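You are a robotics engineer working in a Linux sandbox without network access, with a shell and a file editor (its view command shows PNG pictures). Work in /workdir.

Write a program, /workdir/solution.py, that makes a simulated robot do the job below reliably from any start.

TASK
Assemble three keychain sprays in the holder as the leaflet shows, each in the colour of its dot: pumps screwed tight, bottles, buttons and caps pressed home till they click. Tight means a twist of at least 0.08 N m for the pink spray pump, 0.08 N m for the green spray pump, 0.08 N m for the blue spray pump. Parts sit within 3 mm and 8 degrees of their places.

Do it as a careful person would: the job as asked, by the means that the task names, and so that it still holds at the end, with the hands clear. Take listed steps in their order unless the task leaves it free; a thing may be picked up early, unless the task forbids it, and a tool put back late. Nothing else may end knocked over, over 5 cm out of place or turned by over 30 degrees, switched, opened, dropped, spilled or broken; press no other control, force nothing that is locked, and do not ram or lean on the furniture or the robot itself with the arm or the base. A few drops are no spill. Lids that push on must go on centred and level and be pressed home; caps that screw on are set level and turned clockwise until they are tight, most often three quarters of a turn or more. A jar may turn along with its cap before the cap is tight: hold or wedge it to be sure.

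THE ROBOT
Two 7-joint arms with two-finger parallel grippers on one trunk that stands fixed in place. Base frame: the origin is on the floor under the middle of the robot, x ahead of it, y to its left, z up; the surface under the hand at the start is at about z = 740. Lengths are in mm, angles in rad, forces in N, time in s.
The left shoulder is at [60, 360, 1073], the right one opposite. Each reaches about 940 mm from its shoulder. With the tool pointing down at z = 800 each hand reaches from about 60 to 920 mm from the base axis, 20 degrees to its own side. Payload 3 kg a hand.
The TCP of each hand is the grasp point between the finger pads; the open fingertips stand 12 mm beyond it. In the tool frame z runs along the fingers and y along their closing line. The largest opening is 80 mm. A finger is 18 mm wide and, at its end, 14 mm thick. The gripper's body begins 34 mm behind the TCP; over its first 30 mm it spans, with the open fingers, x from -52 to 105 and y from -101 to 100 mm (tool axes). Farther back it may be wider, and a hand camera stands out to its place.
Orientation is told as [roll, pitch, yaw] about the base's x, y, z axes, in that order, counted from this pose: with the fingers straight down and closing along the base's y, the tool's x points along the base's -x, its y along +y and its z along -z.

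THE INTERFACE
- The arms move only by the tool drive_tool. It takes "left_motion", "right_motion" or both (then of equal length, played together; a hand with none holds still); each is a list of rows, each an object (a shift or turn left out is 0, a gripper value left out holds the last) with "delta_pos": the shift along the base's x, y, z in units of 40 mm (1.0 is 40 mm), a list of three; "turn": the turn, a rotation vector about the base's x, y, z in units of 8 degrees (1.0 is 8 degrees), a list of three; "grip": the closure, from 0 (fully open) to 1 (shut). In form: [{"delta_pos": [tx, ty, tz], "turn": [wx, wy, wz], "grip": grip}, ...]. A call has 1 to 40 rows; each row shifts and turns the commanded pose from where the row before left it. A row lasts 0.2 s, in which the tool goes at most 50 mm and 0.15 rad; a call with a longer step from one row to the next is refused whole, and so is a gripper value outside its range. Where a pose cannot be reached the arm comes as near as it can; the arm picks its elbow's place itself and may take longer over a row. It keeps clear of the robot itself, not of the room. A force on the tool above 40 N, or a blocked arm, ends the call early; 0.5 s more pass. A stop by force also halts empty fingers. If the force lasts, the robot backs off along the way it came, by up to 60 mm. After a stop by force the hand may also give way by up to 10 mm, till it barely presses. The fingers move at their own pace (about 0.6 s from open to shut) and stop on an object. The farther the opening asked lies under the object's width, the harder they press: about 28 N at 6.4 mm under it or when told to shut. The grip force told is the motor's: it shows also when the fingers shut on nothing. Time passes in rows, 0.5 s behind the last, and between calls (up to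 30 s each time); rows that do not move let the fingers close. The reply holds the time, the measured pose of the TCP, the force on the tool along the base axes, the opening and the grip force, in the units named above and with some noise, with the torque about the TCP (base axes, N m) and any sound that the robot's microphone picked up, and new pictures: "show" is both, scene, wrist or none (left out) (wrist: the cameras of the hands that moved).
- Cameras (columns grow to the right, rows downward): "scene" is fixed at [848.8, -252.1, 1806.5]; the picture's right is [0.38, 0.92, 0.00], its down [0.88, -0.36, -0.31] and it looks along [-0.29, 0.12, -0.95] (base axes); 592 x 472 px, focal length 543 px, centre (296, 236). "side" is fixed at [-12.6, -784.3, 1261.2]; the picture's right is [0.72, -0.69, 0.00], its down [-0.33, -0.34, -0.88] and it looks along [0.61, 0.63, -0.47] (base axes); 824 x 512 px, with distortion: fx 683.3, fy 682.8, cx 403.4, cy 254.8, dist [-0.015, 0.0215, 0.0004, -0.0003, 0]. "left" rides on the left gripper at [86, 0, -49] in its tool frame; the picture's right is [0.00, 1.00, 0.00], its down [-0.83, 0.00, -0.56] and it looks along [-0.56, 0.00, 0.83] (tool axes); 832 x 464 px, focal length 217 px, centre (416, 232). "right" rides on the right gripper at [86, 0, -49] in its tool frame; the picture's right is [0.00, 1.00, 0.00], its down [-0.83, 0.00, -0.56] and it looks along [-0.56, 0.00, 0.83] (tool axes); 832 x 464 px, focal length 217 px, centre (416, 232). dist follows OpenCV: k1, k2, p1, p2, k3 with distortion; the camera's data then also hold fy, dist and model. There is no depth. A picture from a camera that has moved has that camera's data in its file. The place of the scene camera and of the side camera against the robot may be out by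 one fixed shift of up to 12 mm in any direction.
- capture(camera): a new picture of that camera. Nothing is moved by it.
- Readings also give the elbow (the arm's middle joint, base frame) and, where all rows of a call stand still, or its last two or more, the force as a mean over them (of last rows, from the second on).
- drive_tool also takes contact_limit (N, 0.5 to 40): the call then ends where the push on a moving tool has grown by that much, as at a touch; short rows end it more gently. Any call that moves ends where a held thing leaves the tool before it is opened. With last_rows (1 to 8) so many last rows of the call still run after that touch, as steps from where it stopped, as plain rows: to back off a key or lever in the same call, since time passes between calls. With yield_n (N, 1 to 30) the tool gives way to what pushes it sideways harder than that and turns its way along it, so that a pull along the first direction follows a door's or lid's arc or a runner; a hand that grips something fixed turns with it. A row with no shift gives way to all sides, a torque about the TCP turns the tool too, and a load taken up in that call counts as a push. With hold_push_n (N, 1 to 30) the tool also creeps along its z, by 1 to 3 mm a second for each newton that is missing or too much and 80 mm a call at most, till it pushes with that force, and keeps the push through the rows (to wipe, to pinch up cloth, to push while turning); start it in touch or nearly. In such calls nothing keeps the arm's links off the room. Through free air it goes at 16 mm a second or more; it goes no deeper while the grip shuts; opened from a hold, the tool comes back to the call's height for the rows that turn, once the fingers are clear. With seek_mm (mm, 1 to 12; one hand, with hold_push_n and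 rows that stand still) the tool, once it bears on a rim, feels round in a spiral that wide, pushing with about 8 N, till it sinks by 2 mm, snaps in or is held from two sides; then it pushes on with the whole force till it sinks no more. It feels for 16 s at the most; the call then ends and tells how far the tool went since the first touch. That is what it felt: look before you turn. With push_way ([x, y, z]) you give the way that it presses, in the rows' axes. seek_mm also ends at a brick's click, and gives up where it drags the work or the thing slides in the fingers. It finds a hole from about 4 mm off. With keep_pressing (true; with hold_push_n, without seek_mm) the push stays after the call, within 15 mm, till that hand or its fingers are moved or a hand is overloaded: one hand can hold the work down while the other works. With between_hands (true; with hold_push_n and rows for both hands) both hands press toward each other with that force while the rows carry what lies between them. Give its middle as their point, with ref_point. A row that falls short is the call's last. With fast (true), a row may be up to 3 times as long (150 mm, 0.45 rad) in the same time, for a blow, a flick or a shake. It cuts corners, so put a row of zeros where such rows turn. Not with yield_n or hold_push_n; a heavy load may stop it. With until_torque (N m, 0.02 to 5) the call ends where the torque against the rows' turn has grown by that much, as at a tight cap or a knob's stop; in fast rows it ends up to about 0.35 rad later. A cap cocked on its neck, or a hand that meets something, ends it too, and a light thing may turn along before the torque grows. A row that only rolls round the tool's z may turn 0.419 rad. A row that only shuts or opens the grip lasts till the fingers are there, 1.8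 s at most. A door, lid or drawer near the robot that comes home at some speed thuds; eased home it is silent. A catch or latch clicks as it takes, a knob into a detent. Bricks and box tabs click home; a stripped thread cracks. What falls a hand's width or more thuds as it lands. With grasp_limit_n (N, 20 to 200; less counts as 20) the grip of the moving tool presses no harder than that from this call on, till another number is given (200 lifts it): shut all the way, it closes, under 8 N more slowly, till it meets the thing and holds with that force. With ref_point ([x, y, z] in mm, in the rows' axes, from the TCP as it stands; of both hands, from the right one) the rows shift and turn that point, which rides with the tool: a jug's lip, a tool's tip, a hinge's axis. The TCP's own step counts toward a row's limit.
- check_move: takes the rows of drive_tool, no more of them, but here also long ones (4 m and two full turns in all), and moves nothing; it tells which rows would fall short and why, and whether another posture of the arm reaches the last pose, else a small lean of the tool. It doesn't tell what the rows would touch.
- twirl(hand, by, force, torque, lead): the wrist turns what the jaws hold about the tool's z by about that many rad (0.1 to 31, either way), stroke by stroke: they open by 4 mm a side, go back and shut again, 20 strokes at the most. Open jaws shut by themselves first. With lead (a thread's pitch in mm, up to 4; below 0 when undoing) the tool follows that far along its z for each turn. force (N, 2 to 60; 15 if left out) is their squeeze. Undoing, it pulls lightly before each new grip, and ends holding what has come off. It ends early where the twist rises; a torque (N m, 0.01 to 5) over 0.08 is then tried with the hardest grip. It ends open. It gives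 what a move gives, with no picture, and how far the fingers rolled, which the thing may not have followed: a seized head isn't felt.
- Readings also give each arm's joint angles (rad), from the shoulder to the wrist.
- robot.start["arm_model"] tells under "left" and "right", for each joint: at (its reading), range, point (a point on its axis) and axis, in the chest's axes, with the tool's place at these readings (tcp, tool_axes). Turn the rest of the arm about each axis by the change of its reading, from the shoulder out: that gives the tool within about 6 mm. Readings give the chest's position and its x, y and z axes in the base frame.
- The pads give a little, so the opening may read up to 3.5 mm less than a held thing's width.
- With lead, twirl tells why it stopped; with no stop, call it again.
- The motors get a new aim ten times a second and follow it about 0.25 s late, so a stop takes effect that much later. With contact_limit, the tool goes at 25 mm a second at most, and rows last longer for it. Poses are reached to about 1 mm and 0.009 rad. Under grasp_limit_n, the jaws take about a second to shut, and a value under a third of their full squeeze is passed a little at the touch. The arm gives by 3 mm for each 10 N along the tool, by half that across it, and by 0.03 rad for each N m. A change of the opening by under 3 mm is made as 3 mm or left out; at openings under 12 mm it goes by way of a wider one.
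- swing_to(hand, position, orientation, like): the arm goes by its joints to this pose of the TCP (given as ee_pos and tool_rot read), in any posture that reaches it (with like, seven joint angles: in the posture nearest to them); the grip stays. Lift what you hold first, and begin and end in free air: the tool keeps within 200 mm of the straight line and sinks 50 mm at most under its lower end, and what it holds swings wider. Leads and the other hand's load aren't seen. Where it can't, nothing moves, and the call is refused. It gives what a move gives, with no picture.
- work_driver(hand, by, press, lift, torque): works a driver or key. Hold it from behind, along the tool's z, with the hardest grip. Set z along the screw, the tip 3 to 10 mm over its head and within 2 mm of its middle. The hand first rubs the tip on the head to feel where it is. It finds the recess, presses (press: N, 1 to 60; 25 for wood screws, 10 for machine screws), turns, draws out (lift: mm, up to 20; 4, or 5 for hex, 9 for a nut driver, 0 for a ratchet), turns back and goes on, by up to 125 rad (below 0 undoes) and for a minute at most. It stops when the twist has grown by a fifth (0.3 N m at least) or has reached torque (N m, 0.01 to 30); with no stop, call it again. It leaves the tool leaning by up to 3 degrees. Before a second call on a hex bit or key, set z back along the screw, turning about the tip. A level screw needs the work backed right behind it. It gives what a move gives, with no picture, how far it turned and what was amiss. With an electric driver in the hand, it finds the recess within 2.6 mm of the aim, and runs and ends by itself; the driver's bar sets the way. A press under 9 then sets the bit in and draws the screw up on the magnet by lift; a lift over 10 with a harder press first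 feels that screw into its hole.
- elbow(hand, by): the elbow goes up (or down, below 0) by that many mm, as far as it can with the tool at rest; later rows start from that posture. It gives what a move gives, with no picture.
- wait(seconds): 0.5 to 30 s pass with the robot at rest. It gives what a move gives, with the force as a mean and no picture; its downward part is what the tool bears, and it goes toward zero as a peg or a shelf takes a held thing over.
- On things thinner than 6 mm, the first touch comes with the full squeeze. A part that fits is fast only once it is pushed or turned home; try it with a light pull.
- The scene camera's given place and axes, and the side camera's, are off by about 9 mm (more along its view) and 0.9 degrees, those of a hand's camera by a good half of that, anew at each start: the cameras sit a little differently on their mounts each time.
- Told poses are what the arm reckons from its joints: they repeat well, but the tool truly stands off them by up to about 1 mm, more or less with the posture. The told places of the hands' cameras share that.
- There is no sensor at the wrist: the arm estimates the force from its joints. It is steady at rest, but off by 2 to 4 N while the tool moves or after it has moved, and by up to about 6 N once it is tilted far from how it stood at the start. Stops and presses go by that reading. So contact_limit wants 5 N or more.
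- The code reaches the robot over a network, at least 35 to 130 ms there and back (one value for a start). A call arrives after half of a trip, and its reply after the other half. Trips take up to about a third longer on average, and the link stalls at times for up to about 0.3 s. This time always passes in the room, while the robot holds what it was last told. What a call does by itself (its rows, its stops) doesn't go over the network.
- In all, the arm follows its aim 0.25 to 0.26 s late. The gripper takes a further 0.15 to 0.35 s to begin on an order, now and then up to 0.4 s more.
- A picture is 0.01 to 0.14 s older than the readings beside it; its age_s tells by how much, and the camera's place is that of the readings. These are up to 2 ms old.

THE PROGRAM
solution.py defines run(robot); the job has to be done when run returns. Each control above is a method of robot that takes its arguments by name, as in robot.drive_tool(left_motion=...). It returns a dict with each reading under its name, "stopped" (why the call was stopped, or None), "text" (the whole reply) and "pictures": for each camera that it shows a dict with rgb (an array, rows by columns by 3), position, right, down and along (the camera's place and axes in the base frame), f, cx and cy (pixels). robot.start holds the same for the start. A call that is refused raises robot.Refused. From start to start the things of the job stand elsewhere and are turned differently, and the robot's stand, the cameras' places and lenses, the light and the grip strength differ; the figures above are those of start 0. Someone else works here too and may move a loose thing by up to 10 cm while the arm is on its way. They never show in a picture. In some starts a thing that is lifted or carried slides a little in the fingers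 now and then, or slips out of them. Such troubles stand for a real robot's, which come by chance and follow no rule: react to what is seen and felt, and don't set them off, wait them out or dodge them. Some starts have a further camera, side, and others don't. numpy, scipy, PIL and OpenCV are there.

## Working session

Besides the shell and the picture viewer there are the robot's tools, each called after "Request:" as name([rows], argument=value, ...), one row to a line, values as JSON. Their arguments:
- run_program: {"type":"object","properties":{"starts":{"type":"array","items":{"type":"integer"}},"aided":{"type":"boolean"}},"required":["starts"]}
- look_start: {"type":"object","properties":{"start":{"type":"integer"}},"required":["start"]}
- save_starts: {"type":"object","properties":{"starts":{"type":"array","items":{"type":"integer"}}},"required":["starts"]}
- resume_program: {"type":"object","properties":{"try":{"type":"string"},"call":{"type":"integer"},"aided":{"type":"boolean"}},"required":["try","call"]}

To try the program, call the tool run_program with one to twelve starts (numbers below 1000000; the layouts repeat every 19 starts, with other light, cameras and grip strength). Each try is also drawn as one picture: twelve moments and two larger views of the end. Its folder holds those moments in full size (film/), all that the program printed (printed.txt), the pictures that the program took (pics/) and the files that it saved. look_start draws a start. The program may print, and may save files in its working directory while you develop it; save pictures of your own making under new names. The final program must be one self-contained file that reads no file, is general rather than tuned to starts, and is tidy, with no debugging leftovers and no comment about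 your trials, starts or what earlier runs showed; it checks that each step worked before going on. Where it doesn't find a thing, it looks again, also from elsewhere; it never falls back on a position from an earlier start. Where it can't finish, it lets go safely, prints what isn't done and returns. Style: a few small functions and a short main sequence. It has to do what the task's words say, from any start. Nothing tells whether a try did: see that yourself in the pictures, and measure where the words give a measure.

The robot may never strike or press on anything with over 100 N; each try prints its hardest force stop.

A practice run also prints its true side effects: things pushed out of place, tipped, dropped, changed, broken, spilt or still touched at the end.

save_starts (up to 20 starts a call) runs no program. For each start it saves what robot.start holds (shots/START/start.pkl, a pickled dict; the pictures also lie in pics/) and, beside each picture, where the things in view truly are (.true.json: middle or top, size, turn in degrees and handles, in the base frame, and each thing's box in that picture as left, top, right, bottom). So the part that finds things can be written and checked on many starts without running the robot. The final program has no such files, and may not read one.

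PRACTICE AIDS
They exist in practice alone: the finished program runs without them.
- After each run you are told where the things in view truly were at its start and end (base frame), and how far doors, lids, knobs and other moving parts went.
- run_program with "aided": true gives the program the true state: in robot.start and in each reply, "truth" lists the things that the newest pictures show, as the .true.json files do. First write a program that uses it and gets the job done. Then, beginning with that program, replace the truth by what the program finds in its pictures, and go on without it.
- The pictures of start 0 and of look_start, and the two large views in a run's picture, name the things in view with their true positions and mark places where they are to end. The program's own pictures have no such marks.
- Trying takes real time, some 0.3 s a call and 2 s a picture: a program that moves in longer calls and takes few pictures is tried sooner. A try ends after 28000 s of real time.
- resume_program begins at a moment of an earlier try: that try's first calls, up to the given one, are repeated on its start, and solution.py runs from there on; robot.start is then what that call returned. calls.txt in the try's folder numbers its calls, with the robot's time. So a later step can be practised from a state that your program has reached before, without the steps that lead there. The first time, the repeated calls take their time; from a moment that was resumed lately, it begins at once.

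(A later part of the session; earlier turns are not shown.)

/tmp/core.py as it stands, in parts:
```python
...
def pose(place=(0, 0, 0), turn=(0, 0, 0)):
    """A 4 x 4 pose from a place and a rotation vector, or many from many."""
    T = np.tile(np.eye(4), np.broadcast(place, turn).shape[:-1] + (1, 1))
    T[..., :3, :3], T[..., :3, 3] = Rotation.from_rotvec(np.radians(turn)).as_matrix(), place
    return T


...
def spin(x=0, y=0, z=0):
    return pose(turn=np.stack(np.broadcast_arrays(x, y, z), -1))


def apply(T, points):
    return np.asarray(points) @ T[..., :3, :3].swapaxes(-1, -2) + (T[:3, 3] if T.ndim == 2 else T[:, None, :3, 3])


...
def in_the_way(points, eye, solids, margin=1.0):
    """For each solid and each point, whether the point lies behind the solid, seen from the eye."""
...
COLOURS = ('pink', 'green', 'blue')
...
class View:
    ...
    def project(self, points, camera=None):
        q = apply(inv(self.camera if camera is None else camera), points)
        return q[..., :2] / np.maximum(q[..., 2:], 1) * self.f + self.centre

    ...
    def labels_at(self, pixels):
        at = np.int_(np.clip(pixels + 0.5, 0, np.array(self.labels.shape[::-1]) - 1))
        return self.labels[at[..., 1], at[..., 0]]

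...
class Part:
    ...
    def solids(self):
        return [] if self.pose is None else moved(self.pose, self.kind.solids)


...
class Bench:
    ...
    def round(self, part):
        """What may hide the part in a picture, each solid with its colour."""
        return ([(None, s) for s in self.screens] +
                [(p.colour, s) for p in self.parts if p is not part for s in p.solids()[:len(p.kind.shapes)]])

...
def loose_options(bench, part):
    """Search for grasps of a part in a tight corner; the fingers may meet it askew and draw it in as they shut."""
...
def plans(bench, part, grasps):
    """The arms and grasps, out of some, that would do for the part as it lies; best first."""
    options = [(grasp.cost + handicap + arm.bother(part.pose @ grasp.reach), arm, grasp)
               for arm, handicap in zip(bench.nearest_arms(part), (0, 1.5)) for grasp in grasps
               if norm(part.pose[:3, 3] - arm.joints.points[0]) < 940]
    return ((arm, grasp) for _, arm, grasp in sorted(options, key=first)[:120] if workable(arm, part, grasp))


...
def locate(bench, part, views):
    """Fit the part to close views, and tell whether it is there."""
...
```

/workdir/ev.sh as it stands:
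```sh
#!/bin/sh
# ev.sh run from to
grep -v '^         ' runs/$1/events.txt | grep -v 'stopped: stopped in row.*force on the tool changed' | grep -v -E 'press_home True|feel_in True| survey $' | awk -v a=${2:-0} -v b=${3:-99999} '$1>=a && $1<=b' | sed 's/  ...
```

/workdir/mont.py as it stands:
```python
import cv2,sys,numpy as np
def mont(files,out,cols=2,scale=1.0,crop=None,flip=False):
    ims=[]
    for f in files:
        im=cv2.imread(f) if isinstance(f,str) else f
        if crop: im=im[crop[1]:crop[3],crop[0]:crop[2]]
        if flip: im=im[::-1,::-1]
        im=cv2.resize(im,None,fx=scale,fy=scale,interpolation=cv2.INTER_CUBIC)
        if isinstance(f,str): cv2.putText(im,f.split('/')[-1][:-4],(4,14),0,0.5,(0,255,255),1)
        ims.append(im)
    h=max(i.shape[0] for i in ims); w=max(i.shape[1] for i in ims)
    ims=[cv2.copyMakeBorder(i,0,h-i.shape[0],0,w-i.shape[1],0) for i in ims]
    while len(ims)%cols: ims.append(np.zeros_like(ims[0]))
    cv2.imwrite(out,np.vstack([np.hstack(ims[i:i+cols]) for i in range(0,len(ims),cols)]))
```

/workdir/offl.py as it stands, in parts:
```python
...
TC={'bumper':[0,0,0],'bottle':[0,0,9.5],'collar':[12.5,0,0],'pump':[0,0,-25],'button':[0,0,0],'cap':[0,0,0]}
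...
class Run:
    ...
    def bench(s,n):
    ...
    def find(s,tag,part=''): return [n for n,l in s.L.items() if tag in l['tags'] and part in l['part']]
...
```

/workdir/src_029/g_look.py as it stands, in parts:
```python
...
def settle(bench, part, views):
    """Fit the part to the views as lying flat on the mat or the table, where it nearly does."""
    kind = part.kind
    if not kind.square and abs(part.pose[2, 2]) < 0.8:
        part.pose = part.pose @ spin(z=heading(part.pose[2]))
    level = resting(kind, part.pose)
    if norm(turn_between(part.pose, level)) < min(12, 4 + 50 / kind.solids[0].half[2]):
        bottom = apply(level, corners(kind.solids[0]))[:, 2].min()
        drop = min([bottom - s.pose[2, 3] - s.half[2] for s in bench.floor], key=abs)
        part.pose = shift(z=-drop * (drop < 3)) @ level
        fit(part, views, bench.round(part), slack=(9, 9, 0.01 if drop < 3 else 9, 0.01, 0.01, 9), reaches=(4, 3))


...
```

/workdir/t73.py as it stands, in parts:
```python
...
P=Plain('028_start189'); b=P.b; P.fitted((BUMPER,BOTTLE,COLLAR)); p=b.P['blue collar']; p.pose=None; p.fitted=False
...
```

View /tmp/v.png

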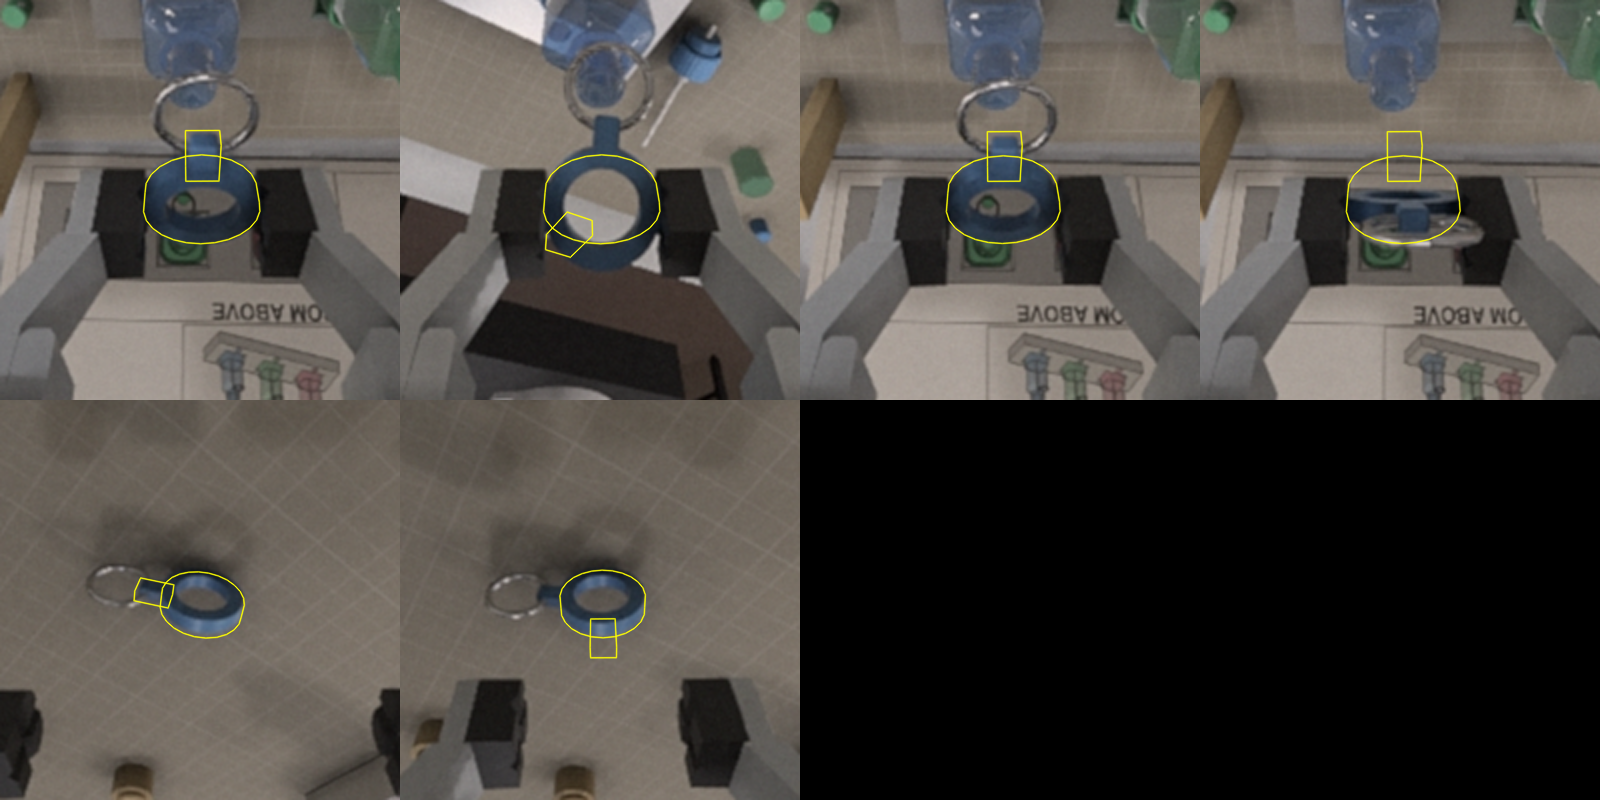

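```bash
cd /workdir; ls runs/*/events.txt | wc -l; echo on-edge; grep -E 'inspect +[a-z]+ collar' runs/*/events.txt | sed 's/  */ /g' | grep -E 'tilt [0-9]+/([2-9][0-9]|1[0-5][0-9]) ' | cut -c1-150 | uniq -w 30; echo total; grep -E 'inspect +[a-z]+ collar' runs/*/events.txt | wc -l;  echo rim; grep -E 'lower +[a-z]+ collar' runs/0[12]*/events.txt runs/030*/events.txt | sed 's/  */ /g' | awk '{for(i=1;i<=NF;i++) if($i=="over" && $(i+1)>6) print}' | cut -c1-110; grep -E 'fit_part DONE +[a-z]+ collar' runs/0[123]*/events.txt | wc -l
```

```text
99
on-edge
runs/030_start411/events.txt: 575 945 inspect blue collar left err [7.3 -11.3 12.4] tilt 92/90 yaw 32/122.0 
runs/030_start411/events.txt:1025 1719 inspect blue collar left err [7.2 -11.2 12.4] tilt 91/90 yaw 32/123.0 
total
338
rim
runs/014_start42/events.txt: 431 654 lower green collar over 14.5 F [1.4 0.4 -0.1] 
runs/014_start42/events.txt: 435 674 lower green collar over 14.5 F [1.2 -2.1 0.4] 
runs/014_start42/events.txt: 438 676 lower green collar over 14.6 F [1.6 -1.4 0.7] 
runs/014_start42/events.txt: 441 679 lower green collar over 14.9 F [2.3 -2.1 0.5] 
runs/014_start42/events.txt: 470 716 lower blue collar over 14.6 F [1.6 -1.1 -0.6] 
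runs/014_start42/events.txt: 475 737 lower blue collar over 14.5 F [0.4 -1.6 0.6] 
runs/014_start42/events.txt: 478 740 lower blue collar over 14.5 F [0.6 -0.9 0.7] 
runs/014_start42/events.txt: 482 744 lower blue collar over 14.7 F [1.7 -1.3 1.3] 
runs/014_start42/events.txt: 485 746 lower blue collar over 14.7 F [1.8 -2.1 1.6] 
runs/015_start70/events.txt: 343 499 lower green collar over 13.6 F [1.2 -1.3 1.9] 
runs/025_start136/events.txt: 411 656 lower blue collar over 16.9 F [0.0 -0.3 0.8] 
runs/030_start411/events.txt: 417 671 lower blue collar over 8.7 F [1.1 -1.0 0.6] 
runs/030_start411/events.txt: 422 693 lower blue collar over 8.2 F [1.3 -0.7 1.4] 
runs/030_start411/events.txt: 425 696 lower blue collar over 8.5 F [1.7 0.6 2.0] 
runs/030_start411/events.txt: 428 700 lower blue collar over 8.5 F [-0.3 0.9 0.7] 
runs/030_start411/events.txt: 431 703 lower blue collar over 8.5 F [-0.1 -0.1 1.7] 
runs/030_start411/events.txt: 434 707 lower blue collar over 8.4 F [1.1 0.2 1.0] 
runs/030_start411/events.txt: 437 710 lower blue collar over 8.6 F [0.4 -0.7 -0.4] 
runs/030_start411/events.txt: 505 822 lower blue collar over 9.1 F [1.6 -1.0 1.4] 
runs/030_start411/events.txt: 510 844 lower blue collar over 9.1 F [1.6 -0.6 -1.3] 
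runs/030_start411/events.txt: 513 848 lower blue collar over 8.6 F [1.8 -0.6 -0.6] 
runs/030_start411/events.txt: 516 851 lower blue collar over 8.9 F [3.6 -0.7 -0.7] 
runs/030_start411/events.txt: 519 854 lower blue collar over 8.9 F [3.6 0.6 -1.1] 
runs/030_start411/events.txt: 522 857 lower blue collar over 10.5 F [1.9 0.4 -1.3] 
runs/030_start411/events.txt: 526 862 lower blue collar over 9.9 F [2.1 0.9 0.8] 
255
```

```bash
cd /workdir; cat src/d_arm.py; grep -n "def in_the_way" -A22 src/*.py; cat t74.py
```

```text
# ------------------------------------------------------------------ the arms

SWING = np.array([0.9] * 6 + [1.7])     # the most that each joint turns in one swing (rad)


class Trouble(Exception):
    """A step did not go as it should."""


class NoWay(Trouble):
    """An arm cannot get to a pose."""


class Joints:
    """An arm's kinematics, for many postures at once."""

    def __init__(self, start, name):
        model = start['arm_model'][name]
        chest = shift(*start['chest position'])
        chest[:3, :3] = np.transpose(start['chest axes'])
        self.zero, (self.low, self.high) = np.array(model['at']), np.transpose(model['range'])
        self.points = apply(chest, model['point'])
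        self.axes = model['axis'] / norm(model['axis'], axis=1, keepdims=True) @ chest[:3, :3].T
        self.cross = np.cross(np.eye(3), self.axes[:, None])
        self.tool = shift(*model['tcp'])
        self.tool[:3, :3] = Rotation.from_matrix(np.transpose(model['tool_axes'])).as_matrix()
        self.tool = chest @ self.tool

    def forward(self, postures):
        """The tool's poses, and the joints' points and axes."""
        a = (postures - self.zero)[:, :, None, None]
        turns = np.eye(3) + np.sin(a) * self.cross + (1 - np.cos(a)) * (self.cross @ self.cross)
        T, points, axes = np.tile(np.eye(4), (len(a), 1, 1)), [], []
        for j in range(7):
            points.append(T[:, :3, :3] @ self.points[j] + T[:, :3, 3])
            axes.append(T[:, :3, :3] @ self.axes[j])
            T[:, :3, :3] = T[:, :3, :3] @ turns[:, j]
            T[:, :3, 3] = points[-1] - T[:, :3, :3] @ self.points[j]
        return T @ self.tool, np.stack(points, 1), np.stack(axes, 1)

    def solve(self, goal, seeds):
        """The postures, found from the seeds, that put the tool at the goal."""
        q = np.clip(seeds, self.low, self.high)
        for _ in range(24):
            T, points, axes = self.forward(q)
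            turn = Rotation.from_matrix(goal[:3, :3] @ T[:, :3, :3].transpose(0, 2, 1)).as_rotvec()
            error = np.c_[(goal[:3, 3] - T[:, :3, 3]) / 300, turn]
            done = norm(error, axis=1) < 2e-3
            if done.all():
                break
            J = np.concatenate([np.cross(axes, T[:, None, :3, 3] - points) / 300, axes], 2)
            step = (J @ np.linalg.solve(J.transpose(0, 2, 1) @ J + 1e-3 * np.eye(6), error[..., None]))[..., 0]
            step *= np.minimum(1, 0.5 / (np.abs(step).max(1, keepdims=True) + 1e-9))
            q = np.clip(q + step, self.low + 0.15, self.high - 0.15)
        return q[done]

    def link_gap(self, postures, solids):
        """How far the elbow, the forearm and the wrist stay from the solids."""
        _, points, axes = self.forward(postures)
        elbow, wrist = points[:, 3], points[:, 5]
        balls = [(elbow, 125), ((elbow + wrist) / 2, 105), (wrist + 65 * axes[:, 5], 70),
                 (wrist - 65 * axes[:, 5], 70), (wrist, 80)]
        return np.min([distance(centre, solids) - radius for centre, radius in balls], axis=0)


class Arm:
    def __init__(self, bench, name):
        self.bench, self.robot, self.name = bench, bench.robot, name
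        self.side = 1 if name == 'left' else -1
        self.rest = shift(400, self.side * 400, 1040) @ DOWN
        self.joints = Joints(self.robot.start, name)
        self.bias = np.eye(4)       # from this arm's reckoning to the bench as both arms know it
        self.mount = inv(self.tool) @ camera_pose(self.robot.start['pictures'][name])
        self.fix = np.eye(4)        # where the camera truly sits, against its told pose
        self.white = None           # the camera's colour cast
        self.part = None            # the part in the hand,
        self.hold = None            # the tool's pose in that part's frame,
        self.held_width = 0         # and the opening with which it was taken

    def reading(self, name):
        return np.array(self.bench.readings[f'{self.name}_{name}'], float)

    @property
    def tool(self):
        T = shift(*self.reading('ee_pos'))
        T[:3, :3] = Rotation.from_euler('xyz', self.reading('tool_rot')).as_matrix()
        return self.bias @ T @ DOWN

    @property
    def width(self):
        return float(self.reading('grip_width'))

    def load(self):
        return moved(inv(self.hold), self.part.kind.solids) if self.part else []

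    def body(self):
        return moved(self.tool, PALM + fingers(self.width) + self.load())

    def look(self):
        view = View(self.robot.capture(camera=self.name)['pictures'][self.name], self.white)
        view.camera, view.tool = self.bias @ view.told @ self.fix, self.bias @ view.told @ inv(self.mount)
        view.hand = moved(view.tool, PALM[:1] + fingers(self.width))
        return view

    def call(self, control, **arguments):
        reply = getattr(self.robot, control)(**arguments)
        self.bench.readings.update(reply)
        heard = ' '.join(line for line in reply['text'].splitlines() if line.startswith('heard'))
        self.bench.clicks += heard.count('snap')
        self.bench.pops += heard.count('pop')
        if 'blocked' in (reply['stopped'] or ''):
            raise Trouble(f'the {self.name} arm was blocked')
        if self.part and self.width < max(self.held_width - 4, self.held_width / 3):
            part, self.part = self.part, None
            raise Trouble(f'the {part} slipped out of the hand')
        return reply

    def drive(self, rows, **options):
        return self.call('drive_tool', **{f'{self.name}_motion': rows}, **options)

    def line(self, goal, speed=120, **options):
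        """Go straight to a pose of the tool, and tell whether something stopped it."""
        way, turn = goal[:3, 3] - self.tool[:3, 3], turn_between(self.tool, goal)
        count = int(min(40, max(norm(way) / (0.2 * speed), norm(turn) / 6) + 1))
        row = {'delta_pos': (way / count / 40).tolist(), 'turn': (turn / count / 8).tolist()}
        return bool(self.drive([row] * count, **options)['stopped'])

    def creep(self, goal):
        """Go gently to a pose, and tell whether the hand got there without meeting anything."""
        self.line(goal, 16, contact_limit=7)
        return norm((self.tool - goal)[:3, 3]) < 3.5

    def grip(self, opening, squeeze=200):
        if abs(opening - self.width) > 2 or opening == 0:
            self.drive([{'grip': 1 - opening / 80}], grasp_limit_n=squeeze)

    def pinch(self, part, hold, least, most):
        """Shut the fingers on a part, and open them again unless their opening tells that they have it."""
        opening = self.width
        self.grip(0, part.kind.squeeze)
        if not max(least - 4, 0.6) < self.width < most + 2:
            self.grip(opening)
            raise Trouble(f'the fingers missed the {part}')
        self.part, self.hold, self.held_width = part, hold, self.width
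        part.pose, part.fast = None, False

    def let_go(self, spare=12):
        self.part = None
        self.grip(min(self.width + spare, 80))

    def link_gap(self, postures):
        return self.joints.link_gap(postures, self.bench.furniture + moved(self.bench.other(self).rest, [RESTING_ARM]))

    def posture(self, goal, near=None):
        """An easy posture for a pose of the tool, elbow up and clear of the room, and its cost; or None."""
        near = self.reading('joint angles') if near is None else near
        toward = np.radians(heading(goal[:3, 3] - self.joints.points[0])) * self.joints.axes[0, 2]
        seeds = [near] + [(toward - 0.6 * swivel, 0.3, swivel, 2.0, bend, 0.9, roll)
                          for swivel in (-0.7, 0, 0.7) for bend in (-1, 0, 1) for roll in (-2.6, -0.8, 1)]
        q = self.joints.solve(goal, np.array(seeds))
        q = q[np.abs(q[:, 2]) < 0.9]
        gap = self.link_gap(q) if len(q) else np.zeros(0)
        q, gap = q[gap > 5], gap[gap > 5]
        if len(q) == 0:
            return None, np.inf
        spare = np.minimum(q - self.joints.low, self.joints.high - q)
        cost = (0.3 * np.abs(q - near).max(1) + 0.5 * q[:, 2] ** 2 + 0.5 * (q[:, 0] - toward) ** 2
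                + 0.15 * q[:, 4] ** 2 + np.exp(-gap / 20) + np.exp(2 - spare / 0.12).sum(1))
        return q[np.argmin(cost)], cost.min()

    def reaches(self, goal):
        return self.posture(goal)[1] < 5

    def bother(self, goal):
        """A rough cost of turning the hand to a pose; it cannot roll through where its camera points inward."""
        now, then = [(self.side * heading(-T[:3, 0]) - 110) % 360 for T in (self.tool, goal)]
        return abs(then - now) / 400 + (abs(then - 200) / 200) ** 4

    def way_is_free(self, start, end):
        """Whether a swing between two postures keeps clear of things, the more so away from its ends."""
        steps = np.linspace(start, end, int(np.abs(end - start).max() / 0.02) + 3)
        tools, links, things = self.joints.forward(steps)[0], self.link_gap(steps), self.bench.obstacles(self)
        points = np.concatenate([PALM_SKIN[::3], skin(fingers(self.width) + self.load(), 8)])
        from_ends = norm(tools[:, None, :3, 3] - tools[[0, -1], :3, 3], axis=2).min(1)
        needs = max(gap_to(apply(tools[0], points), things, 6.3) - 0.3, 0.5) + np.clip((from_ends - 40) / 6, 0, 12)
        return (links[1:].min() > min(0, links[0] - 1) and
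                all(gap_to(apply(T, points), things, need + 1) > need for T, need in zip(tools[1:-1], needs[1:-1])))

    def routes(self, goal, end):
        """Lists of postures that lead to the goal: straight, then by way of higher poses, then by the place of rest."""
        yield [end]
        for height in (110, 160, 220, 280):
            over = [self.posture(shift(z=max(0, HOLDER_TOP + height - T[2, 3])) @ T, q)[0]
                    for T, q in ((self.tool, None), (goal, end))]
            yield from ([over[0], end], [over[1], end], over + [end])
        aside = self.posture(self.rest)[0]
        yield from ([aside, end], [over[0], aside, over[1], end])

    def route_is_free(self, route):
        starts = [self.reading('joint angles')] + route
        return all(q is not None for q in route) and all(map(self.way_is_free, starts, route))

    def swing_by_joints(self, posture, tool):
        angles = Rotation.from_matrix((tool @ DOWN)[:3, :3]).as_euler('xyz')
        return self.call('swing_to', hand=self.name, position=tool[:3, 3].tolist(), orientation=angles.tolist(),
                         like=posture.tolist())['stopped']

    def follow(self, route, goal):
        """Go through the postures in short swings, which keep to the checked way; go back if one is stopped."""
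        postures = [self.reading('joint angles')]
        for q in route:
            postures += list(np.linspace(postures[-1], q, int((np.abs(q - postures[-1]) / SWING).max()) + 2)[1:])
        tools = self.joints.forward(np.array(postures))[0]
        tools[[0, -1]] = inv(self.bias) @ [self.tool, goal]
        for last, step in pairwise(zip(postures, tools)):
            if self.swing_by_joints(*step):
                self.swing_by_joints(*last)
                raise Trouble(f'the {self.name} arm was stopped on its way')

    def swing(self, goal):
        """Go to a pose through free air."""
        end = self.posture(goal)[0]
        for route in islice(filter(self.route_is_free, [] if end is None else self.routes(goal, end)), 2):
            with suppress(self.robot.Refused):
                return self.follow(route, goal)
        raise NoWay(f'the {self.name} arm has no free way')

    def park(self):
        """Go to the place of rest; from too near the other arm, first go straight aside."""
        if norm((self.tool - self.rest)[:3, 3]) > 10:
            try:
                self.swing(self.rest)
            except NoWay:
                way = shift(y=self.side * np.arange(20, 101, 20), z=np.arange(10, 51, 10)) @ self.tool
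                if room(way, self.width, self.bench.obstacles(self)) > 10:
                    self.line(way[-1], 60)
                self.swing(self.rest)
src/a_geom.py:119:def in_the_way(points, eye, solids, margin=1.0):
src/a_geom.py-120-    """For each solid and each point, whether the point lies behind the solid, seen from the eye."""
src/a_geom.py-121-    if not solids:
src/a_geom.py-122-        return np.zeros((0, len(points)), bool)
src/a_geom.py-123-    T, half, radius = map(np.array, zip(*solids))
src/a_geom.py-124-    start = (eye - T[:, None, :3, 3]) @ T[:, :3, :3]
src/a_geom.py-125-    ray = (points - eye) @ T[:, :3, :3] + 1e-9
src/a_geom.py-126-    reach = (half + margin - np.outer(radius, (0.1, 0.1, 0)))[:, None] * np.sign(ray)
src/a_geom.py-127-    enter, leave = ((-reach - start) / ray).max(2), ((reach - start) / ray).min(2)
src/a_geom.py-128-    return (enter < leave) & (leave > 0) & (enter < 0.985)
src/a_geom.py-129-
from plain import *
def by_tab(part, views, most=180):
    poses = part.pose @ spin(z=np.arange(-most, most, 5))
    tabs = apply(poses, list(product((15, 17, 19), (-2, 0, 2), [0])))
    return poses[np.argmax(sum((view.labels_at(view.project(tabs)) == COLOURS.index(part.colour)).mean(1) for view in views))]
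def new_hold(arm, views, hold):
    kind, tool, others, results = arm.part.kind, arm.tool, arm.bench.round(arm.part), []
    for view in views:
        view.hand = view.hand + moved(tool, fingers(arm.width))
    ray = apply(inv(tool), views[0].eye) - inv(hold)[:3, 3]
    axes = (tool @ spin(y=np.degrees(np.arctan2(ray[0], ray[2]))))[:3, :3]
    for swivel, sunk in product((0, 12, -12, 24, -24), (0, 6)):
        held = Part(kind, arm.part.colour, tool @ shift(z=sunk) @ spin(y=swivel) @ inv(hold))
        share = fit(held, views, others, (4, 0.8, 4 if views[1:] else 0.6, 0.2, 2, 0.2), axes, (9, 7, 5, 3, 3))
        results.append((share - abs(swivel) / 120 - sunk / 60, held.pose))
    share, held.pose = max(results, key=first)
    held.pose=by_tab(held,views,55)
    fit(held, views, others, (0.5, 0.5, 0.5, 0.2, 0.2, 9), tool[:3, :3], (4, 3))
    return share,held.pose
w=lambda a:(a+180)%360-180
P=Plain('028_start189'); b=P.b; P.fitted((BUMPER,BOTTLE,COLLAR)); p=b.P['blue collar']; p.pose=None; p.fitted=False
for z in (-5,-3,-1,0):
  for x in (-1,1):
    a,v=P.look(465,24.8); a.part=p
    sh,T=new_hold(a,[v],from_top(z,180)@shift(x)); print(z,x,np.round([sh,heading(T[:3,0]),angle(T[:3,2],(0,0,1))],2),T[:3,3])
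rows=[]
for d in sorted(glob.glob('runs/018_*')+glob.glob('runs/02[456]_*')):
    R=Run(d)
    for n in R.find('put_on','collar'):
        l=R.L[n]; tr=R.truth(n,l['part'])
        if tr is None: continue
        b=R.bench(n); a=b.arms[l['arm']=='right']; h=a.hold
        e=lambda T:apply(T,TC['collar'])-tr['centre']
        for dz,dyaw in ((0,0),(3,0),(0,35),(-2,-35)):
            a.hold=spin(z=dyaw)@shift(z=dz)@h
            sh,T=new_hold(a,[R.view(n)],a.hold); measure_hold(a,[R.view(n)]); U=a.tool@inv(a.hold)
            rows.append((dz,dyaw,sh,w(heading(T[:3,0])-tr['yaw']),w(heading(U[:3,0])-tr['yaw']),norm(e(T)[:2]),norm(e(U)[:2])))
rows=np.array(rows)
for k in range(4):
    x=np.abs(rows[k::4]); print(x[0,:2],len(x),'new >5:',(x[:,3]>5).sum(),'old >5:',(x[:,4]>5).sum()); print(np.quantile(x[:,2:],[0,.5,.9,1],axis=0))
```

```bash
cd /workdir; export OMP_NUM_THREADS=1 OPENBLAS_NUM_THREADS=1; cat > t80.py <<'E'
from offl import *
import offl
old=by_tab
def new(part, views, most=180):
    poses = part.pose @ spin(z=np.arange(-most, most, 5))
    tabs, cover = apply(poses, list(product((15, 17, 19), (-2, 0, 2), [0]))).reshape(-1, 3), 0
    for view in views:
        in_line = in_the_way(2 * tabs - view.eye, view.eye, part.solids()[:1], 0)[0]
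        cover += np.where(in_line, 0.5, view.labels_at(view.project(tabs)) == COLOURS.index(part.colour))
    return poses[np.argmax(cover.reshape(len(poses), -1).sum(1))]
R=Run('030_start411'); ns=R.find('inspect','blue collar'); print(ns)
for f in old,new:
    offl.by_tab=f
    b=R.bench(575); p=b.P['blue collar']; V=[R.view(n) for n in ns if 568<n<=575]
    print(len(V),locate(b,p,V),apply(p.pose,TC['collar']),p.pose[:3,0],p.pose[:3,2])
    o=loose_options(b,p); pl=list(islice(plans(b,p,o),3)); print(len(o),[(a.name,round(g.cost,1),round(g.opening),(p.pose@g.reach)[:3,1].round(2),(p.pose@g.reach)[:3,2].round(2)) for a,g in pl])
E
python t80.py; python cl.py 030_start411 576 581 "blue key"; python cl.py 030_start411 1026 1032 "blue key"
```

```text
[397, 400, 485, 488, 572, 575, 617, 620, 662, 665, 707, 710, 752, 755, 797, 800, 842, 845, 887, 890, 932, 935, 977, 980, 1022, 1025, 1067, 1070]
2 True [671.34 265.69 771.44] [0.02 0.01 1.  ] [ 0.85  0.53 -0.03]
200 [('left', np.float64(0.3), 35, array([ 0.53, -0.85, -0.  ]), array([-0.03, -0.01, -1.  ])), ('left', np.float64(0.4), 35, array([ 0.54, -0.84,  0.03]), array([ 0.03, -0.02, -1.  ])), ('left', np.float64(0.5), 38, array([ 0.52, -0.85, -0.05]), array([-0.01,  0.05, -1.  ]))]
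2 True [671.34 265.69 771.44] [0.02 0.01 1.  ] [ 0.85  0.53 -0.03]
200 [('left', np.float64(0.3), 35, array([ 0.53, -0.85, -0.  ]), array([-0.03, -0.01, -1.  ])), ('left', np.float64(0.4), 35, array([ 0.54, -0.84,  0.03]), array([ 0.03, -0.02, -1.  ])), ('left', np.float64(0.5), 38, array([ 0.52, -0.85, -0.05]), array([-0.01,  0.05, -1.  ]))]
576 drive l 1r grip 37 grasp_l=200 -> [671 266.3 814 ] [-0 0 -140] F[0 -0 -2] w36.4 T[664 277 759] t90 y122.0
577 swing l to [671 266 808] [-1 -0 -149] -> [671.7 266.5 808.6] [-1 -0 -149] F[1 -2 -1] w36.4 T[664 277 759] t90 y122.0
578 capture left
579 drive l 1r [-0.5 -0.5 -12.4] -> [671 265.3 796.3] [-1 -1 -149] F[0 -1 -1] w36.4 T[664 277 759] t90 y122.0
580 drive l 11r [-0.3 1.2 -33.1] contact=7 -> [671.2 266.2 779.6] [-1 -0 -149] F[-1 0 -0] w36.4 T[664 276 759] t90 y122.0 STOP
581 drive l 6r [0.9 -0.6 60 ] -> [670.7 265.3 839.3] [-1 -1 -149] F[0 -1 -0] w36.4 T[664 276 759] t90 y122.0
1026 drive l 1r grip 37 grasp_l=200 -> [671.8 266.7 813.8] [-0 -0 -140] F[1 -3 -0] w36.7 T[664 277 759] t90 y123.0
1027 swing l to [664 261 809] [1 8 -147] -> [664 260.8 809.4] [1 8 -147] F[-0 -3 -1] w36.7 T[664 277 759] t90 y123.0
1028 capture left
1029 drive l 1r [1.8 1.5 -12.3] -> [666.3 263 797.1] [1 8 -147] F[0 -2 1] w36.7 T[664 277 759] t90 y123.0
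1030 drive l 11r [3.8 1.4 -32.6] contact=7 -> [667.7 264.4 779 ] [1 8 -147] F[-1 -2 -0] w36.7 T[676 285 750] t180 y130.0 STOP
1031 drive l 6r [-7.8 -4.1 59.3] -> [659.4 259.9 838.5] [1 8 -147] F[-0 -2 -1] w36.7 T[676 285 750] t180 y130.0
1032 swing l to [555 368 986] [3 -1 -73] -> [554.6 368.1 985.9] [3 -1 -73] F[-0 -2 -1] w36.7 T[676 285 750] t180 y130.0
```

```bash
cd /workdir; export OMP_NUM_THREADS=1 OPENBLAS_NUM_THREADS=1; sed -i 's/    if not kind.square and abs(part.pose\[2, 2\]) < 0.8:/    if kind in (PUMP, BUTTON, CAP) and abs(part.pose[2, 2]) < 0.8:/' src/g_look.py; diff -r src src_029; python t80.py
```

```text
diff -r src/g_look.py src_029/g_look.py
17c17
<     if kind in (PUMP, BUTTON, CAP) and abs(part.pose[2, 2]) < 0.8:
---
>     if not kind.square and abs(part.pose[2, 2]) < 0.8:
[397, 400, 485, 488, 572, 575, 617, 620, 662, 665, 707, 710, 752, 755, 797, 800, 842, 845, 887, 890, 932, 935, 977, 980, 1022, 1025, 1067, 1070]
2 True [664.47 275.86 756.55] [-0.53  0.83 -0.19] [ 0.85  0.53 -0.03]
192 [('left', np.float64(0.8), 77, array([ 0.54, -0.84,  0.02]), array([-0.07, -0.06, -1.  ])), ('left', np.float64(0.9), 74, array([ 0.54, -0.84, -0.02]), array([-0.02,  0.01, -1.  ])), ('left', np.float64(1.0), 79, array([ 0.51, -0.86,  0.01]), array([ 0.06,  0.02, -1.  ]))]
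2 True [664.47 275.86 756.55] [-0.53  0.83 -0.19] [ 0.85  0.53 -0.03]
192 [('left', np.float64(0.8), 77, array([ 0.54, -0.84,  0.02]), array([-0.07, -0.06, -1.  ])), ('left', np.float64(0.9), 74, array([ 0.54, -0.84, -0.02]), array([-0.02,  0.01, -1.  ])), ('left', np.float64(1.0), 79, array([ 0.51, -0.86,  0.01]), array([ 0.06,  0.02, -1.  ]))]
```

```bash
cd /workdir; cat mkres.py; cat t_full.py; cat dev_log.py | head -120
```

```text
"""mkres.py RUN n code : solution.py that resumes after Logged call n with the bench of the last look <= n; prints the call number to give"""
from offl import *
import base64
R=Run(sys.argv[1]); n=int(sys.argv[2]); m=max(k for k in R.L if k<=n); l=R.L[m]
st={k:v for k,v in R.C[0][2].items() if k not in('truth','text')}
st['pictures']={k:{a:b for a,b in p.items() if a!='rgb'} for k,p in st['pictures'].items()}
last={}
for c in R.C[:n+1]: last.update({k:v for k,v in c[2].items() if k not in('pictures','truth','refused')})
arms={a:[(x['fix'],x['bias'],x['white']) for x in R.L.values() if x['arm']==a and x['white'] is not None][0] for a in('left','right')}
def plain(x):
    if isinstance(x,np.ndarray): return ('A',x.tolist())
    if isinstance(x,np.generic): return x.item()
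    if isinstance(x,dict): return {k:plain(v) for k,v in x.items()}
    if isinstance(x,(list,tuple)): return [plain(v) for v in x]
    return x
S=plain(dict(st=st,last=last,arms=arms,l={k:l[k] for k in('holds','poses','holder','origin','dots')}))
open('solution.py','w').write(SRC+open('dev_log.py').read()+open('t_full.py').read()+f'''
def _un(x):
    if isinstance(x,tuple): return np.array(x[1])
    if isinstance(x,dict): return {{k:_un(v) for k,v in x.items()}}
    if isinstance(x,list): return [_un(v) for v in x]
    return x
_S=_un({S!r})
_Bench=Bench; _job=_run
def _run(robot):
    global Bench
    robot.start=_S['st']; bench=b=_Bench(robot); b.readings.update(_S['last']); l=_S['l']
    b.set_origin(l['origin']); b.set_holder(l['holder']); b.dots=l['dots']; P={{str(p):p for p in b.parts}}; b.surveys=1
    for p in b.parts: p.pose,p.fitted=l['poses'][str(p)]; p.fast=p.fitted; b.clicks+=bool(p.fitted and p.kind.pushes)
    for a in b.arms:
        a.fix,a.bias,a.white=_S['arms'][a.name]; a.part=P.get(l['holds'][a.name][0]); a.hold=l['holds'][a.name][1]; a.held_width=a.width
    L,R=b.arms; Bench=lambda robot:b; job=lambda:_job(robot)
'''+''.join('    '+x+'\n' for x in sys.argv[3].split('\n')))
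print('call',n-sum('refused' in c[2] for c in R.C[:n+1]),'look',m,l['tags'][:3],l['part'],l['arm'])
import sys as _sys
_run = run
_TN={'bumper':'bottle bumper','bottle':'mini bottle','collar':'key ring collar','pump':'spray pump','button':'spray button','cap':'dust cap'}
_TC={'bumper':[0,0,0],'bottle':[0,0,9.5],'collar':[12.5,0,0],'pump':[0,0,-25],'button':[0,0,0],'cap':[0,0,0]}
_G={'truth':{}}
def _ev(*a):
    print(f"{_G['r'].n:4d} {_G['r'].t:6.0f}", *a, file=_G['ev'], flush=True)
def _f(v,n=1): return '['+' '.join(f'{x:.{n}f}' for x in np.ravel(v))+']'
def _err(p,T):
    t=_G['truth'].get(p.colour+' '+_TN[p.kind.name])
    if t is None or T is None: return ''
    s=f"err {_f(apply(T,_TC[p.kind.name])-t['centre'])} tilt {angle(T[:3,2],(0,0,1)):.0f}/{t.get('tilt')}"
    if p.kind.faces_dot: s+=f" yaw {np.degrees(np.arctan2(T[1,0],T[0,0])):.0f}/{t.get('yaw')}"
    return s
_put=Logged.put
def _put2(s,name,kw,r):
    for t in r.get('truth',[]): _G['truth'][t['name']]=t
    _put(s,name,kw,r)
    if name!='start' and 'text' in r:
        for l in r['text'].split('\n'):
            if 'heard' in l: _ev('      ',l)
        if r.get('stopped'): _ev('      stopped:',r['stopped'][:70])
Logged.put=_put2
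_look=Arm.look
def _look2(arm):
    v=_look(arm); f=_sys._getframe(1); tags=[]; part=None
    while f and len(tags)<8:
        tags.append(f.f_code.co_name)
        if part is None and isinstance(f.f_locals.get('part'),Part): part=f.f_locals['part']
        f=f.f_back
    b=arm.bench
    _pickle.dump(dict(n=_G['r'].n,tags=tags,arm=arm.name,camera=v.camera,tool=v.tool,width=arm.width,white=arm.white,part=str(part),
        holds={a.name:(str(a.part),a.hold,a.tool,a.width) for a in b.arms},poses={str(p):(p.pose,p.fitted) for p in b.parts},holder=b.holder,origin=b.origin,dots=b.dots,
        fix=arm.fix,bias=arm.bias,truth=dict(_G['truth'])),_G['lk']); _G['lk'].flush()
    return v
Arm.look=_look2
def _wrap(name,after):
    fn=globals()[name]
    def w(*a,**k):
        c=_time.process_time()
        r=fn(*a,**k)
        s=after(r,*a,**k)
        if s is not None: _ev(name,s,f'cpu {_time.process_time()-c:.1f}' if _time.process_time()-c>3 else '')
        return r
    w.__dict__=fn.__dict__
    globals()[name]=w
_wrap('survey',lambda r,b:'\n'+'\n'.join(f'         {p} {_f(p.pose[:3,3],0) if p.pose is not None else None} {_err(p,p.pose)}' for p in b.parts if not p.fitted))
_wrap('inspect',lambda r,arm,p:f'{p} {arm.name} {_err(p,p.pose)}')
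_wrap('orient',lambda r,arm,p,v:f'{p} {r} views {len(v)} {_err(p,p.pose)}' if p.kind in (BUTTON,CAP,BUMPER) else None)
_wrap('take',lambda r,arm,p,g,v:f'{p} {arm.name} {g.use} cost {g.cost:.1f} w {arm.width:.1f}')
_mh=measure_hold
def measure_hold(arm,v):
    _G['h0']=arm.hold; return _mh(arm,v)
_wrap('measure_hold',lambda r,arm,v:f'{arm.part} {arm.name} slide {r:.1f} d(tool) {_f((inv(_G["h0"])@arm.hold)[:3,3])} {_f(turn_between(np.eye(4),inv(_G["h0"])@arm.hold))} {_err(arm.part,arm.tool@inv(arm.hold))}')
_wrap('hand_over',lambda r,g:f'{r.part} to {r.name} w {r.width:.1f}')
_wrap('set_down',lambda r,arm:f'{arm.name}')
_wrap('lower',lambda r,arm,g,*a:f'{arm.part} over {r:.1f} F {_f(arm.reading("contact_force"))}')
_wrap('feel_in',lambda r,arm,g,rise:f'{r} {_f((arm.tool-g)[:3,3])}')
_wrap('press',lambda r,arm,c,p:f'{r} F {_f(arm.reading("contact_force"))} z {arm.tool[2,3]:.1f}' if p else None)
_wrap('press_with_fingertips',lambda r,arm,p:f'{r}')
_wrap('screw_tight',lambda r,arm,p:f'{r} z {arm.tool[2,3]-p.pose[2,3]-8:.1f}')
_wrap('bearing',lambda r,arm,p:f'{p} {r:.1f} {_err(p,p.pose)}')
_wrap('fit_part',lambda r,arm:'DONE '+' '.join(f'{p} {_err(p,p.pose)}' for p in arm.bench.parts if p.fitted and not getattr(p,'_told',0) and not setattr(p,'_told',1)))
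_init=Trouble.__init__
def _init2(s,*a):
    _init(s,*a); _ev('TROUBLE',*a)
Trouble.__init__=_init2
def run(robot):
    _G.update(r=Logged(robot),ev=open('events.txt','w'),lk=open('looks.pkl','wb'))
    try: _run(_G['r'])
    except Exception:
        _ev(_tb.format_exc()); print(_tb.format_exc()[-600:])
    print('calls',_G['r'].n,'t',_G['r'].t)
_wrap('clings',lambda r,arm,p:f'{p} {r}')

# ---------------------------------------------------------------- development harness
import pickle as _pickle, time as _time, traceback as _tb
class Logged:
    def __init__(s, robot):
        s._r = robot; s.start = robot.start; s.Refused = robot.Refused; s.n = 0; s.t = 0
        s.f = open('calls.pkl', 'wb'); s.put('start', {}, robot.start)
    def put(s, name, kw, r):
        r = dict(r)
        if 'pictures' in r:
            r['pictures'] = {k: {**p, 'rgb': cv2.imencode('.png', np.asarray(p['rgb']), [cv2.IMWRITE_PNG_COMPRESSION, 1])[1]} for k, p in r['pictures'].items() if k != 'side'}
        _pickle.dump((name, kw, r), s.f); s.f.flush()
    def __getattr__(s, name):
        def call(**kw):
            s.n += 1
            if s.t > 2600: raise RuntimeError('dev time limit')
            try: r = getattr(s._r, name)(**kw)
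            except s.Refused as e:
                s.put(name, kw, {'refused': str(e)}); raise
            s.put(name, kw, r); s.t = r.get('time_s', s.t)
            return r
        return call
```

```bash
cd /workdir; export OMP_NUM_THREADS=1 OPENBLAS_NUM_THREADS=1; python mkres.py 030_start411 575 "job()"
```

```text
call 575 look 575 ['view_from', 'inspect', 'w'] blue collar left
```

Request:
resume_program(try="030_start411", call=575, aided=true)

```text
start 411: the program ran to its end; ended at 1967 s after 557 calls; force stops 0; side effects: none; picture: runs/031_start411/film.png
truly, at the start (base frame, mm): pink bottle bumper middle [547.0, 420.0, 756.0], turned 95.0 degrees; pink key ring collar middle [543.0, 351.0, 762.0], turned -180.0 degrees; green bottle bumper middle [552.0, 120.0, 759.0], turned -33.0 degrees; green key ring collar middle [543.0, 211.0, 762.0], turned -180.0 degrees; blue bottle bumper middle [719.0, -14.0, 759.0], turned 79.0 degrees; blue key ring collar middle [543.0, 281.0, 762.0], turned -180.0 degrees; pink mini bottle middle [710.0, 276.0, 765.0], turned -49.0 degrees; pink spray pump middle [652.0, -419.0, 751.0], turned -92.0 degrees; pink spray button middle [451.0, -375.0, 746.0], turned -138.0 degrees; pink dust cap middle [485.0, 84.0, 760.0], turned -44.0 degrees; green mini bottle middle [620.0, 366.0, 765.0], turned -51.0 degrees; green spray pump middle [560.0, 37.0, 760.0], turned 138.0 degrees; green spray button middle [665.0, -160.0, 754.0], turned -126.0 degrees; green dust cap middle [567.0, -235.0, 760.0], turned -84.0 degrees; blue mini bottle middle [774.0, 382.0, 763.0], turned 0.0 degrees; blue spray pump middle [600.0, -150.0, 760.0], turned 102.0 degrees
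truly, at the end (base frame, mm): pink bottle bumper middle [641.0, 86.0, 769.0], turned 90.0 degrees; pink key ring collar middle [630.0, 86.0, 830.0], turned -180.0 degrees; green bottle bumper middle [641.0, 7.0, 769.0], turned 0.0 degrees; green key ring collar middle [628.0, 6.0, 829.0], turned 180.0 degrees; blue bottle bumper middle [641.0, -74.0, 769.0], turned 1.0 degrees; blue key ring collar middle [630.0, -74.0, 830.0], turned -177.0 degrees; pink mini bottle middle [642.0, 86.0, 802.0], turned 90.0 degrees; pink spray pump middle [642.0, 86.0, 814.0], turned 36.0 degrees; pink spray button middle [642.0, 86.0, 861.0], turned -88.0 degrees; pink dust cap middle [642.0, 86.0, 860.0], turned -44.0 degrees; green mini bottle middle [641.0, 7.0, 802.0], turned -180.0 degrees; green spray pump middle [641.0, 7.0, 814.0], turned 87.0 degrees; green spray button middle [641.0, 7.0, 861.0], turned -88.0 degrees; green dust cap middle [641.0, 7.0, 860.0], turned -85.0 degrees; blue mini bottle middle [641.0, -74.0, 802.0], turned -179.0 degrees; blue spray pump middle [641.0, -74.0, 814.0], turned -90.0 degrees
Trouble: the pink button slipped out of the hand
calls 557 t 1966.8
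```

```bash
cd /workdir; sh ev.sh 031_start411 0 9999 | uniq | grep -v -E 'pump|heard' | head -90
```

```text
 37 1009 inspect blue collar left err [0.4 -1.2 -2.5] tilt 91/90 yaw 123/122.0 
 45 1024 take blue collar left move cost 0.7 w 48.6 
 51 1035 lower blue collar over -1.2 F [-0.4 -1.5 -0.3] 
 55 1039 set_down left 
 66 1060 inspect green button right err [-0.4 1.0 0.1] tilt 90/0 yaw 149/-126.0 
 76 1077 take green button right move cost 3.7 w 12.2 
 80 1085 lower green button over 0.1 F [-0.2 0.2 5.5] 
 82 1087 set_down right 
 96 1108 inspect blue collar left err [0.3 -0.6 0.1] tilt 0/0 yaw 80/82.0 
 107 1126 take blue collar left fit cost 1.0 w 24.8 
 111 1132 measure_hold blue collar left slide 1.8 d(tool) [0.0 0.0 0.0] [0.0 0.0 0.0] err [-0.8 0.1 -0.5] tilt 0/0 yaw 180/-178.0 
 114 1138 lower blue collar over -0.3 F [-0.9 0.2 -0.3] 
 120 1142 bearing blue collar 1.0 err [-1.3 0.0 -0.4] tilt 0/0 yaw 180/-178.0 
 121 1144 fit_part DONE pink bumper err [0.2 -1.0 -0.4] tilt 0/0 green bumper err [0.2 -1.0 -0.4] tilt 0/0 blue bumper err [-0.8 0.0 -0.4] t
 173 1230 stopped: the twist at the wrist rose to the torque asked for
 173 1280 screw_tight True z 1.5 
 179 1287 bearing pink collar 1.0 err [-1.1 0.1 -0.4] tilt 0/0 yaw 180/-179.0 
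 229 1367 stopped: the twist at the wrist rose to the torque asked for
 229 1425 screw_tight True z 2.0 
 234 1430 bearing green collar 1.0 err [0.6 0.3 0.6] tilt 0/2 yaw 180/-179.0 
 286 1511 stopped: the twist at the wrist rose to the torque asked for
 286 1561 screw_tight True z 1.0 
 292 1568 bearing blue collar 2.0 err [-1.3 0.2 -0.4] tilt 0/0 yaw 180/-177.0 
 300 1581 inspect pink button right err [-0.3 -0.4 0.1] tilt 0/180 yaw 0/-138.0 
 300 1581 orient pink button True views 2 err [-0.3 -0.4 0.1] tilt 180/180 yaw 0/-138.0 
 309 1592 stopped: stopped in row 8 (right hand): the held thing left the tool; the comma
 309 1594 TROUBLE the pink button slipped out of the hand
 348 1657 inspect pink button right err [0.4 -0.1 0.1] tilt 0/180 yaw 0/-158.0 
 348 1657 orient pink button True views 2 err [0.4 -0.1 0.1] tilt 180/180 yaw 0/-158.0 
 356 1670 take pink button right pass cost 3.7 w 11.9 
 364 1684 measure_hold pink button right slide 1.1 d(tool) [-0.3 -1.1 -0.0] [0.0 0.4 0.0] err [-0.5 0.9 -0.4] tilt 82/82 yaw -174/4.0 
 372 1697 hand_over pink button to left w 11.6 
 376 1703 measure_hold pink button left slide 3.3 d(tool) [-1.8 -0.6 -2.8] [0.0 0.0 0.0] err [-1.6 0.1 -1.1] tilt 0/2 yaw -180/-24.0 
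 379 1708 lower pink button over -0.1 F [0.6 -0.6 -0.4] 
 379 1708 press True F [0.6 -0.6 -0.4] z 875.8 
 385 1713 bearing pink button 90.0 err [0.4 0.2 -0.4] tilt 0/0 yaw 180/-24.0 
 394 1726 bearing pink button -5.1 err [0.4 -0.8 -0.4] tilt 0/0 yaw 180/-93.0 
 403 1736 bearing pink button 1.7 err [0.4 -0.8 -0.4] tilt 0/0 yaw 180/-88.0 
 404 1737 fit_part DONE pink button err [0.4 -0.8 -0.4] tilt 0/0 yaw 180/-88.0 
 413 1750 inspect green button right err [-0.8 -0.1 0.1] tilt 0/0 yaw -0/113.0 
 413 1750 orient green button True views 2 err [-0.8 -0.1 0.1] tilt 0/0 yaw 12/113.0 
 421 1765 take green button right fit cost 1.4 w 12.2 
 425 1772 measure_hold green button right slide 1.2 d(tool) [0.0 -0.0 0.0] [0.0 0.0 -0.0] err [0.6 1.0 -1.1] tilt 0/0 yaw 180/-77.0 
 428 1778 lower green button over -0.2 F [0.2 0.0 2.6] 
 428 1778 press True F [0.2 0.0 2.6] z 868.3 
 434 1783 bearing green button 11.7 err [0.1 0.4 -0.4] tilt 0/0 yaw 180/-77.0 
 443 1792 bearing green button 0.5 err [0.1 -0.6 -0.4] tilt 0/0 yaw 180/-88.0 
 444 1793 fit_part DONE green button err [0.1 -0.6 -0.4] tilt 0/0 yaw 180/-88.0 
 451 1804 inspect blue button right 
 458 1817 orient blue button True views 4 
 466 1830 take blue button right fit cost 0.2 w 12.2 
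 468 1833 measure_hold blue button right slide 0.5 d(tool) [0.0 0.0 0.0] [0.0 0.0 0.0] 
 471 1838 lower blue button over -0.3 F [-1.2 -0.1 0.5] 
 471 1838 press True F [-1.2 -0.1 0.5] z 868.4 
 477 1842 bearing blue button 2.5 
 478 1844 fit_part DONE blue button 
 487 1858 inspect pink cap left err [0.9 -0.3 -0.4] tilt 0/0 
 487 1858 orient pink cap True views 2 err [0.9 -0.3 -0.4] tilt 0/0 
 495 1871 take pink cap left fit cost 0.2 w 21.4 
 497 1872 measure_hold pink cap left slide 0.6 d(tool) [0.0 0.0 0.0] [-0.0 -0.0 -0.0] err [0.9 0.6 -0.7] tilt 0/0 
 500 1878 lower pink cap over 0.3 F [1.0 -0.6 0.2] 
 501 1880 press True F [-0.6 0.4 14.3] z 867.9 
 504 1883 fit_part DONE pink cap err [0.5 0.5 -0.4] tilt 0/0 
 513 1899 inspect green cap right err [-0.5 -0.0 -0.4] tilt 0/0 
 513 1899 orient green cap True views 2 err [-0.5 -0.0 -0.4] tilt 0/0 
 521 1912 take green cap right fit cost 0.2 w 21.1 
 524 1915 measure_hold green cap right slide 1.2 d(tool) [-0.0 0.0 0.0] [0.0 0.0 -0.0] err [0.6 -0.3 -0.8] tilt 0/0 
 527 1921 lower green cap over -0.2 F [0.4 0.5 3.6] 
 528 1923 press True F [0.2 -1.3 10.8] z 867.1 
 531 1925 fit_part DONE green cap err [0.4 -0.5 -0.4] tilt 0/0 
 538 1936 inspect blue cap right 
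 538 1936 orient blue cap True views 2 
 546 1949 take blue cap right fit cost 0.2 w 21.4 
 548 1952 measure_hold blue cap right slide 0.4 d(tool) [-0.0 0.0 0.0] [0.0 0.0 -0.0] 
 551 1958 lower blue cap over 0.5 F [-0.1 0.4 4.5] 
 552 1960 press True F [-0.6 -0.6 11.7] z 867.9 
 555 1963 fit_part DONE blue cap 
```

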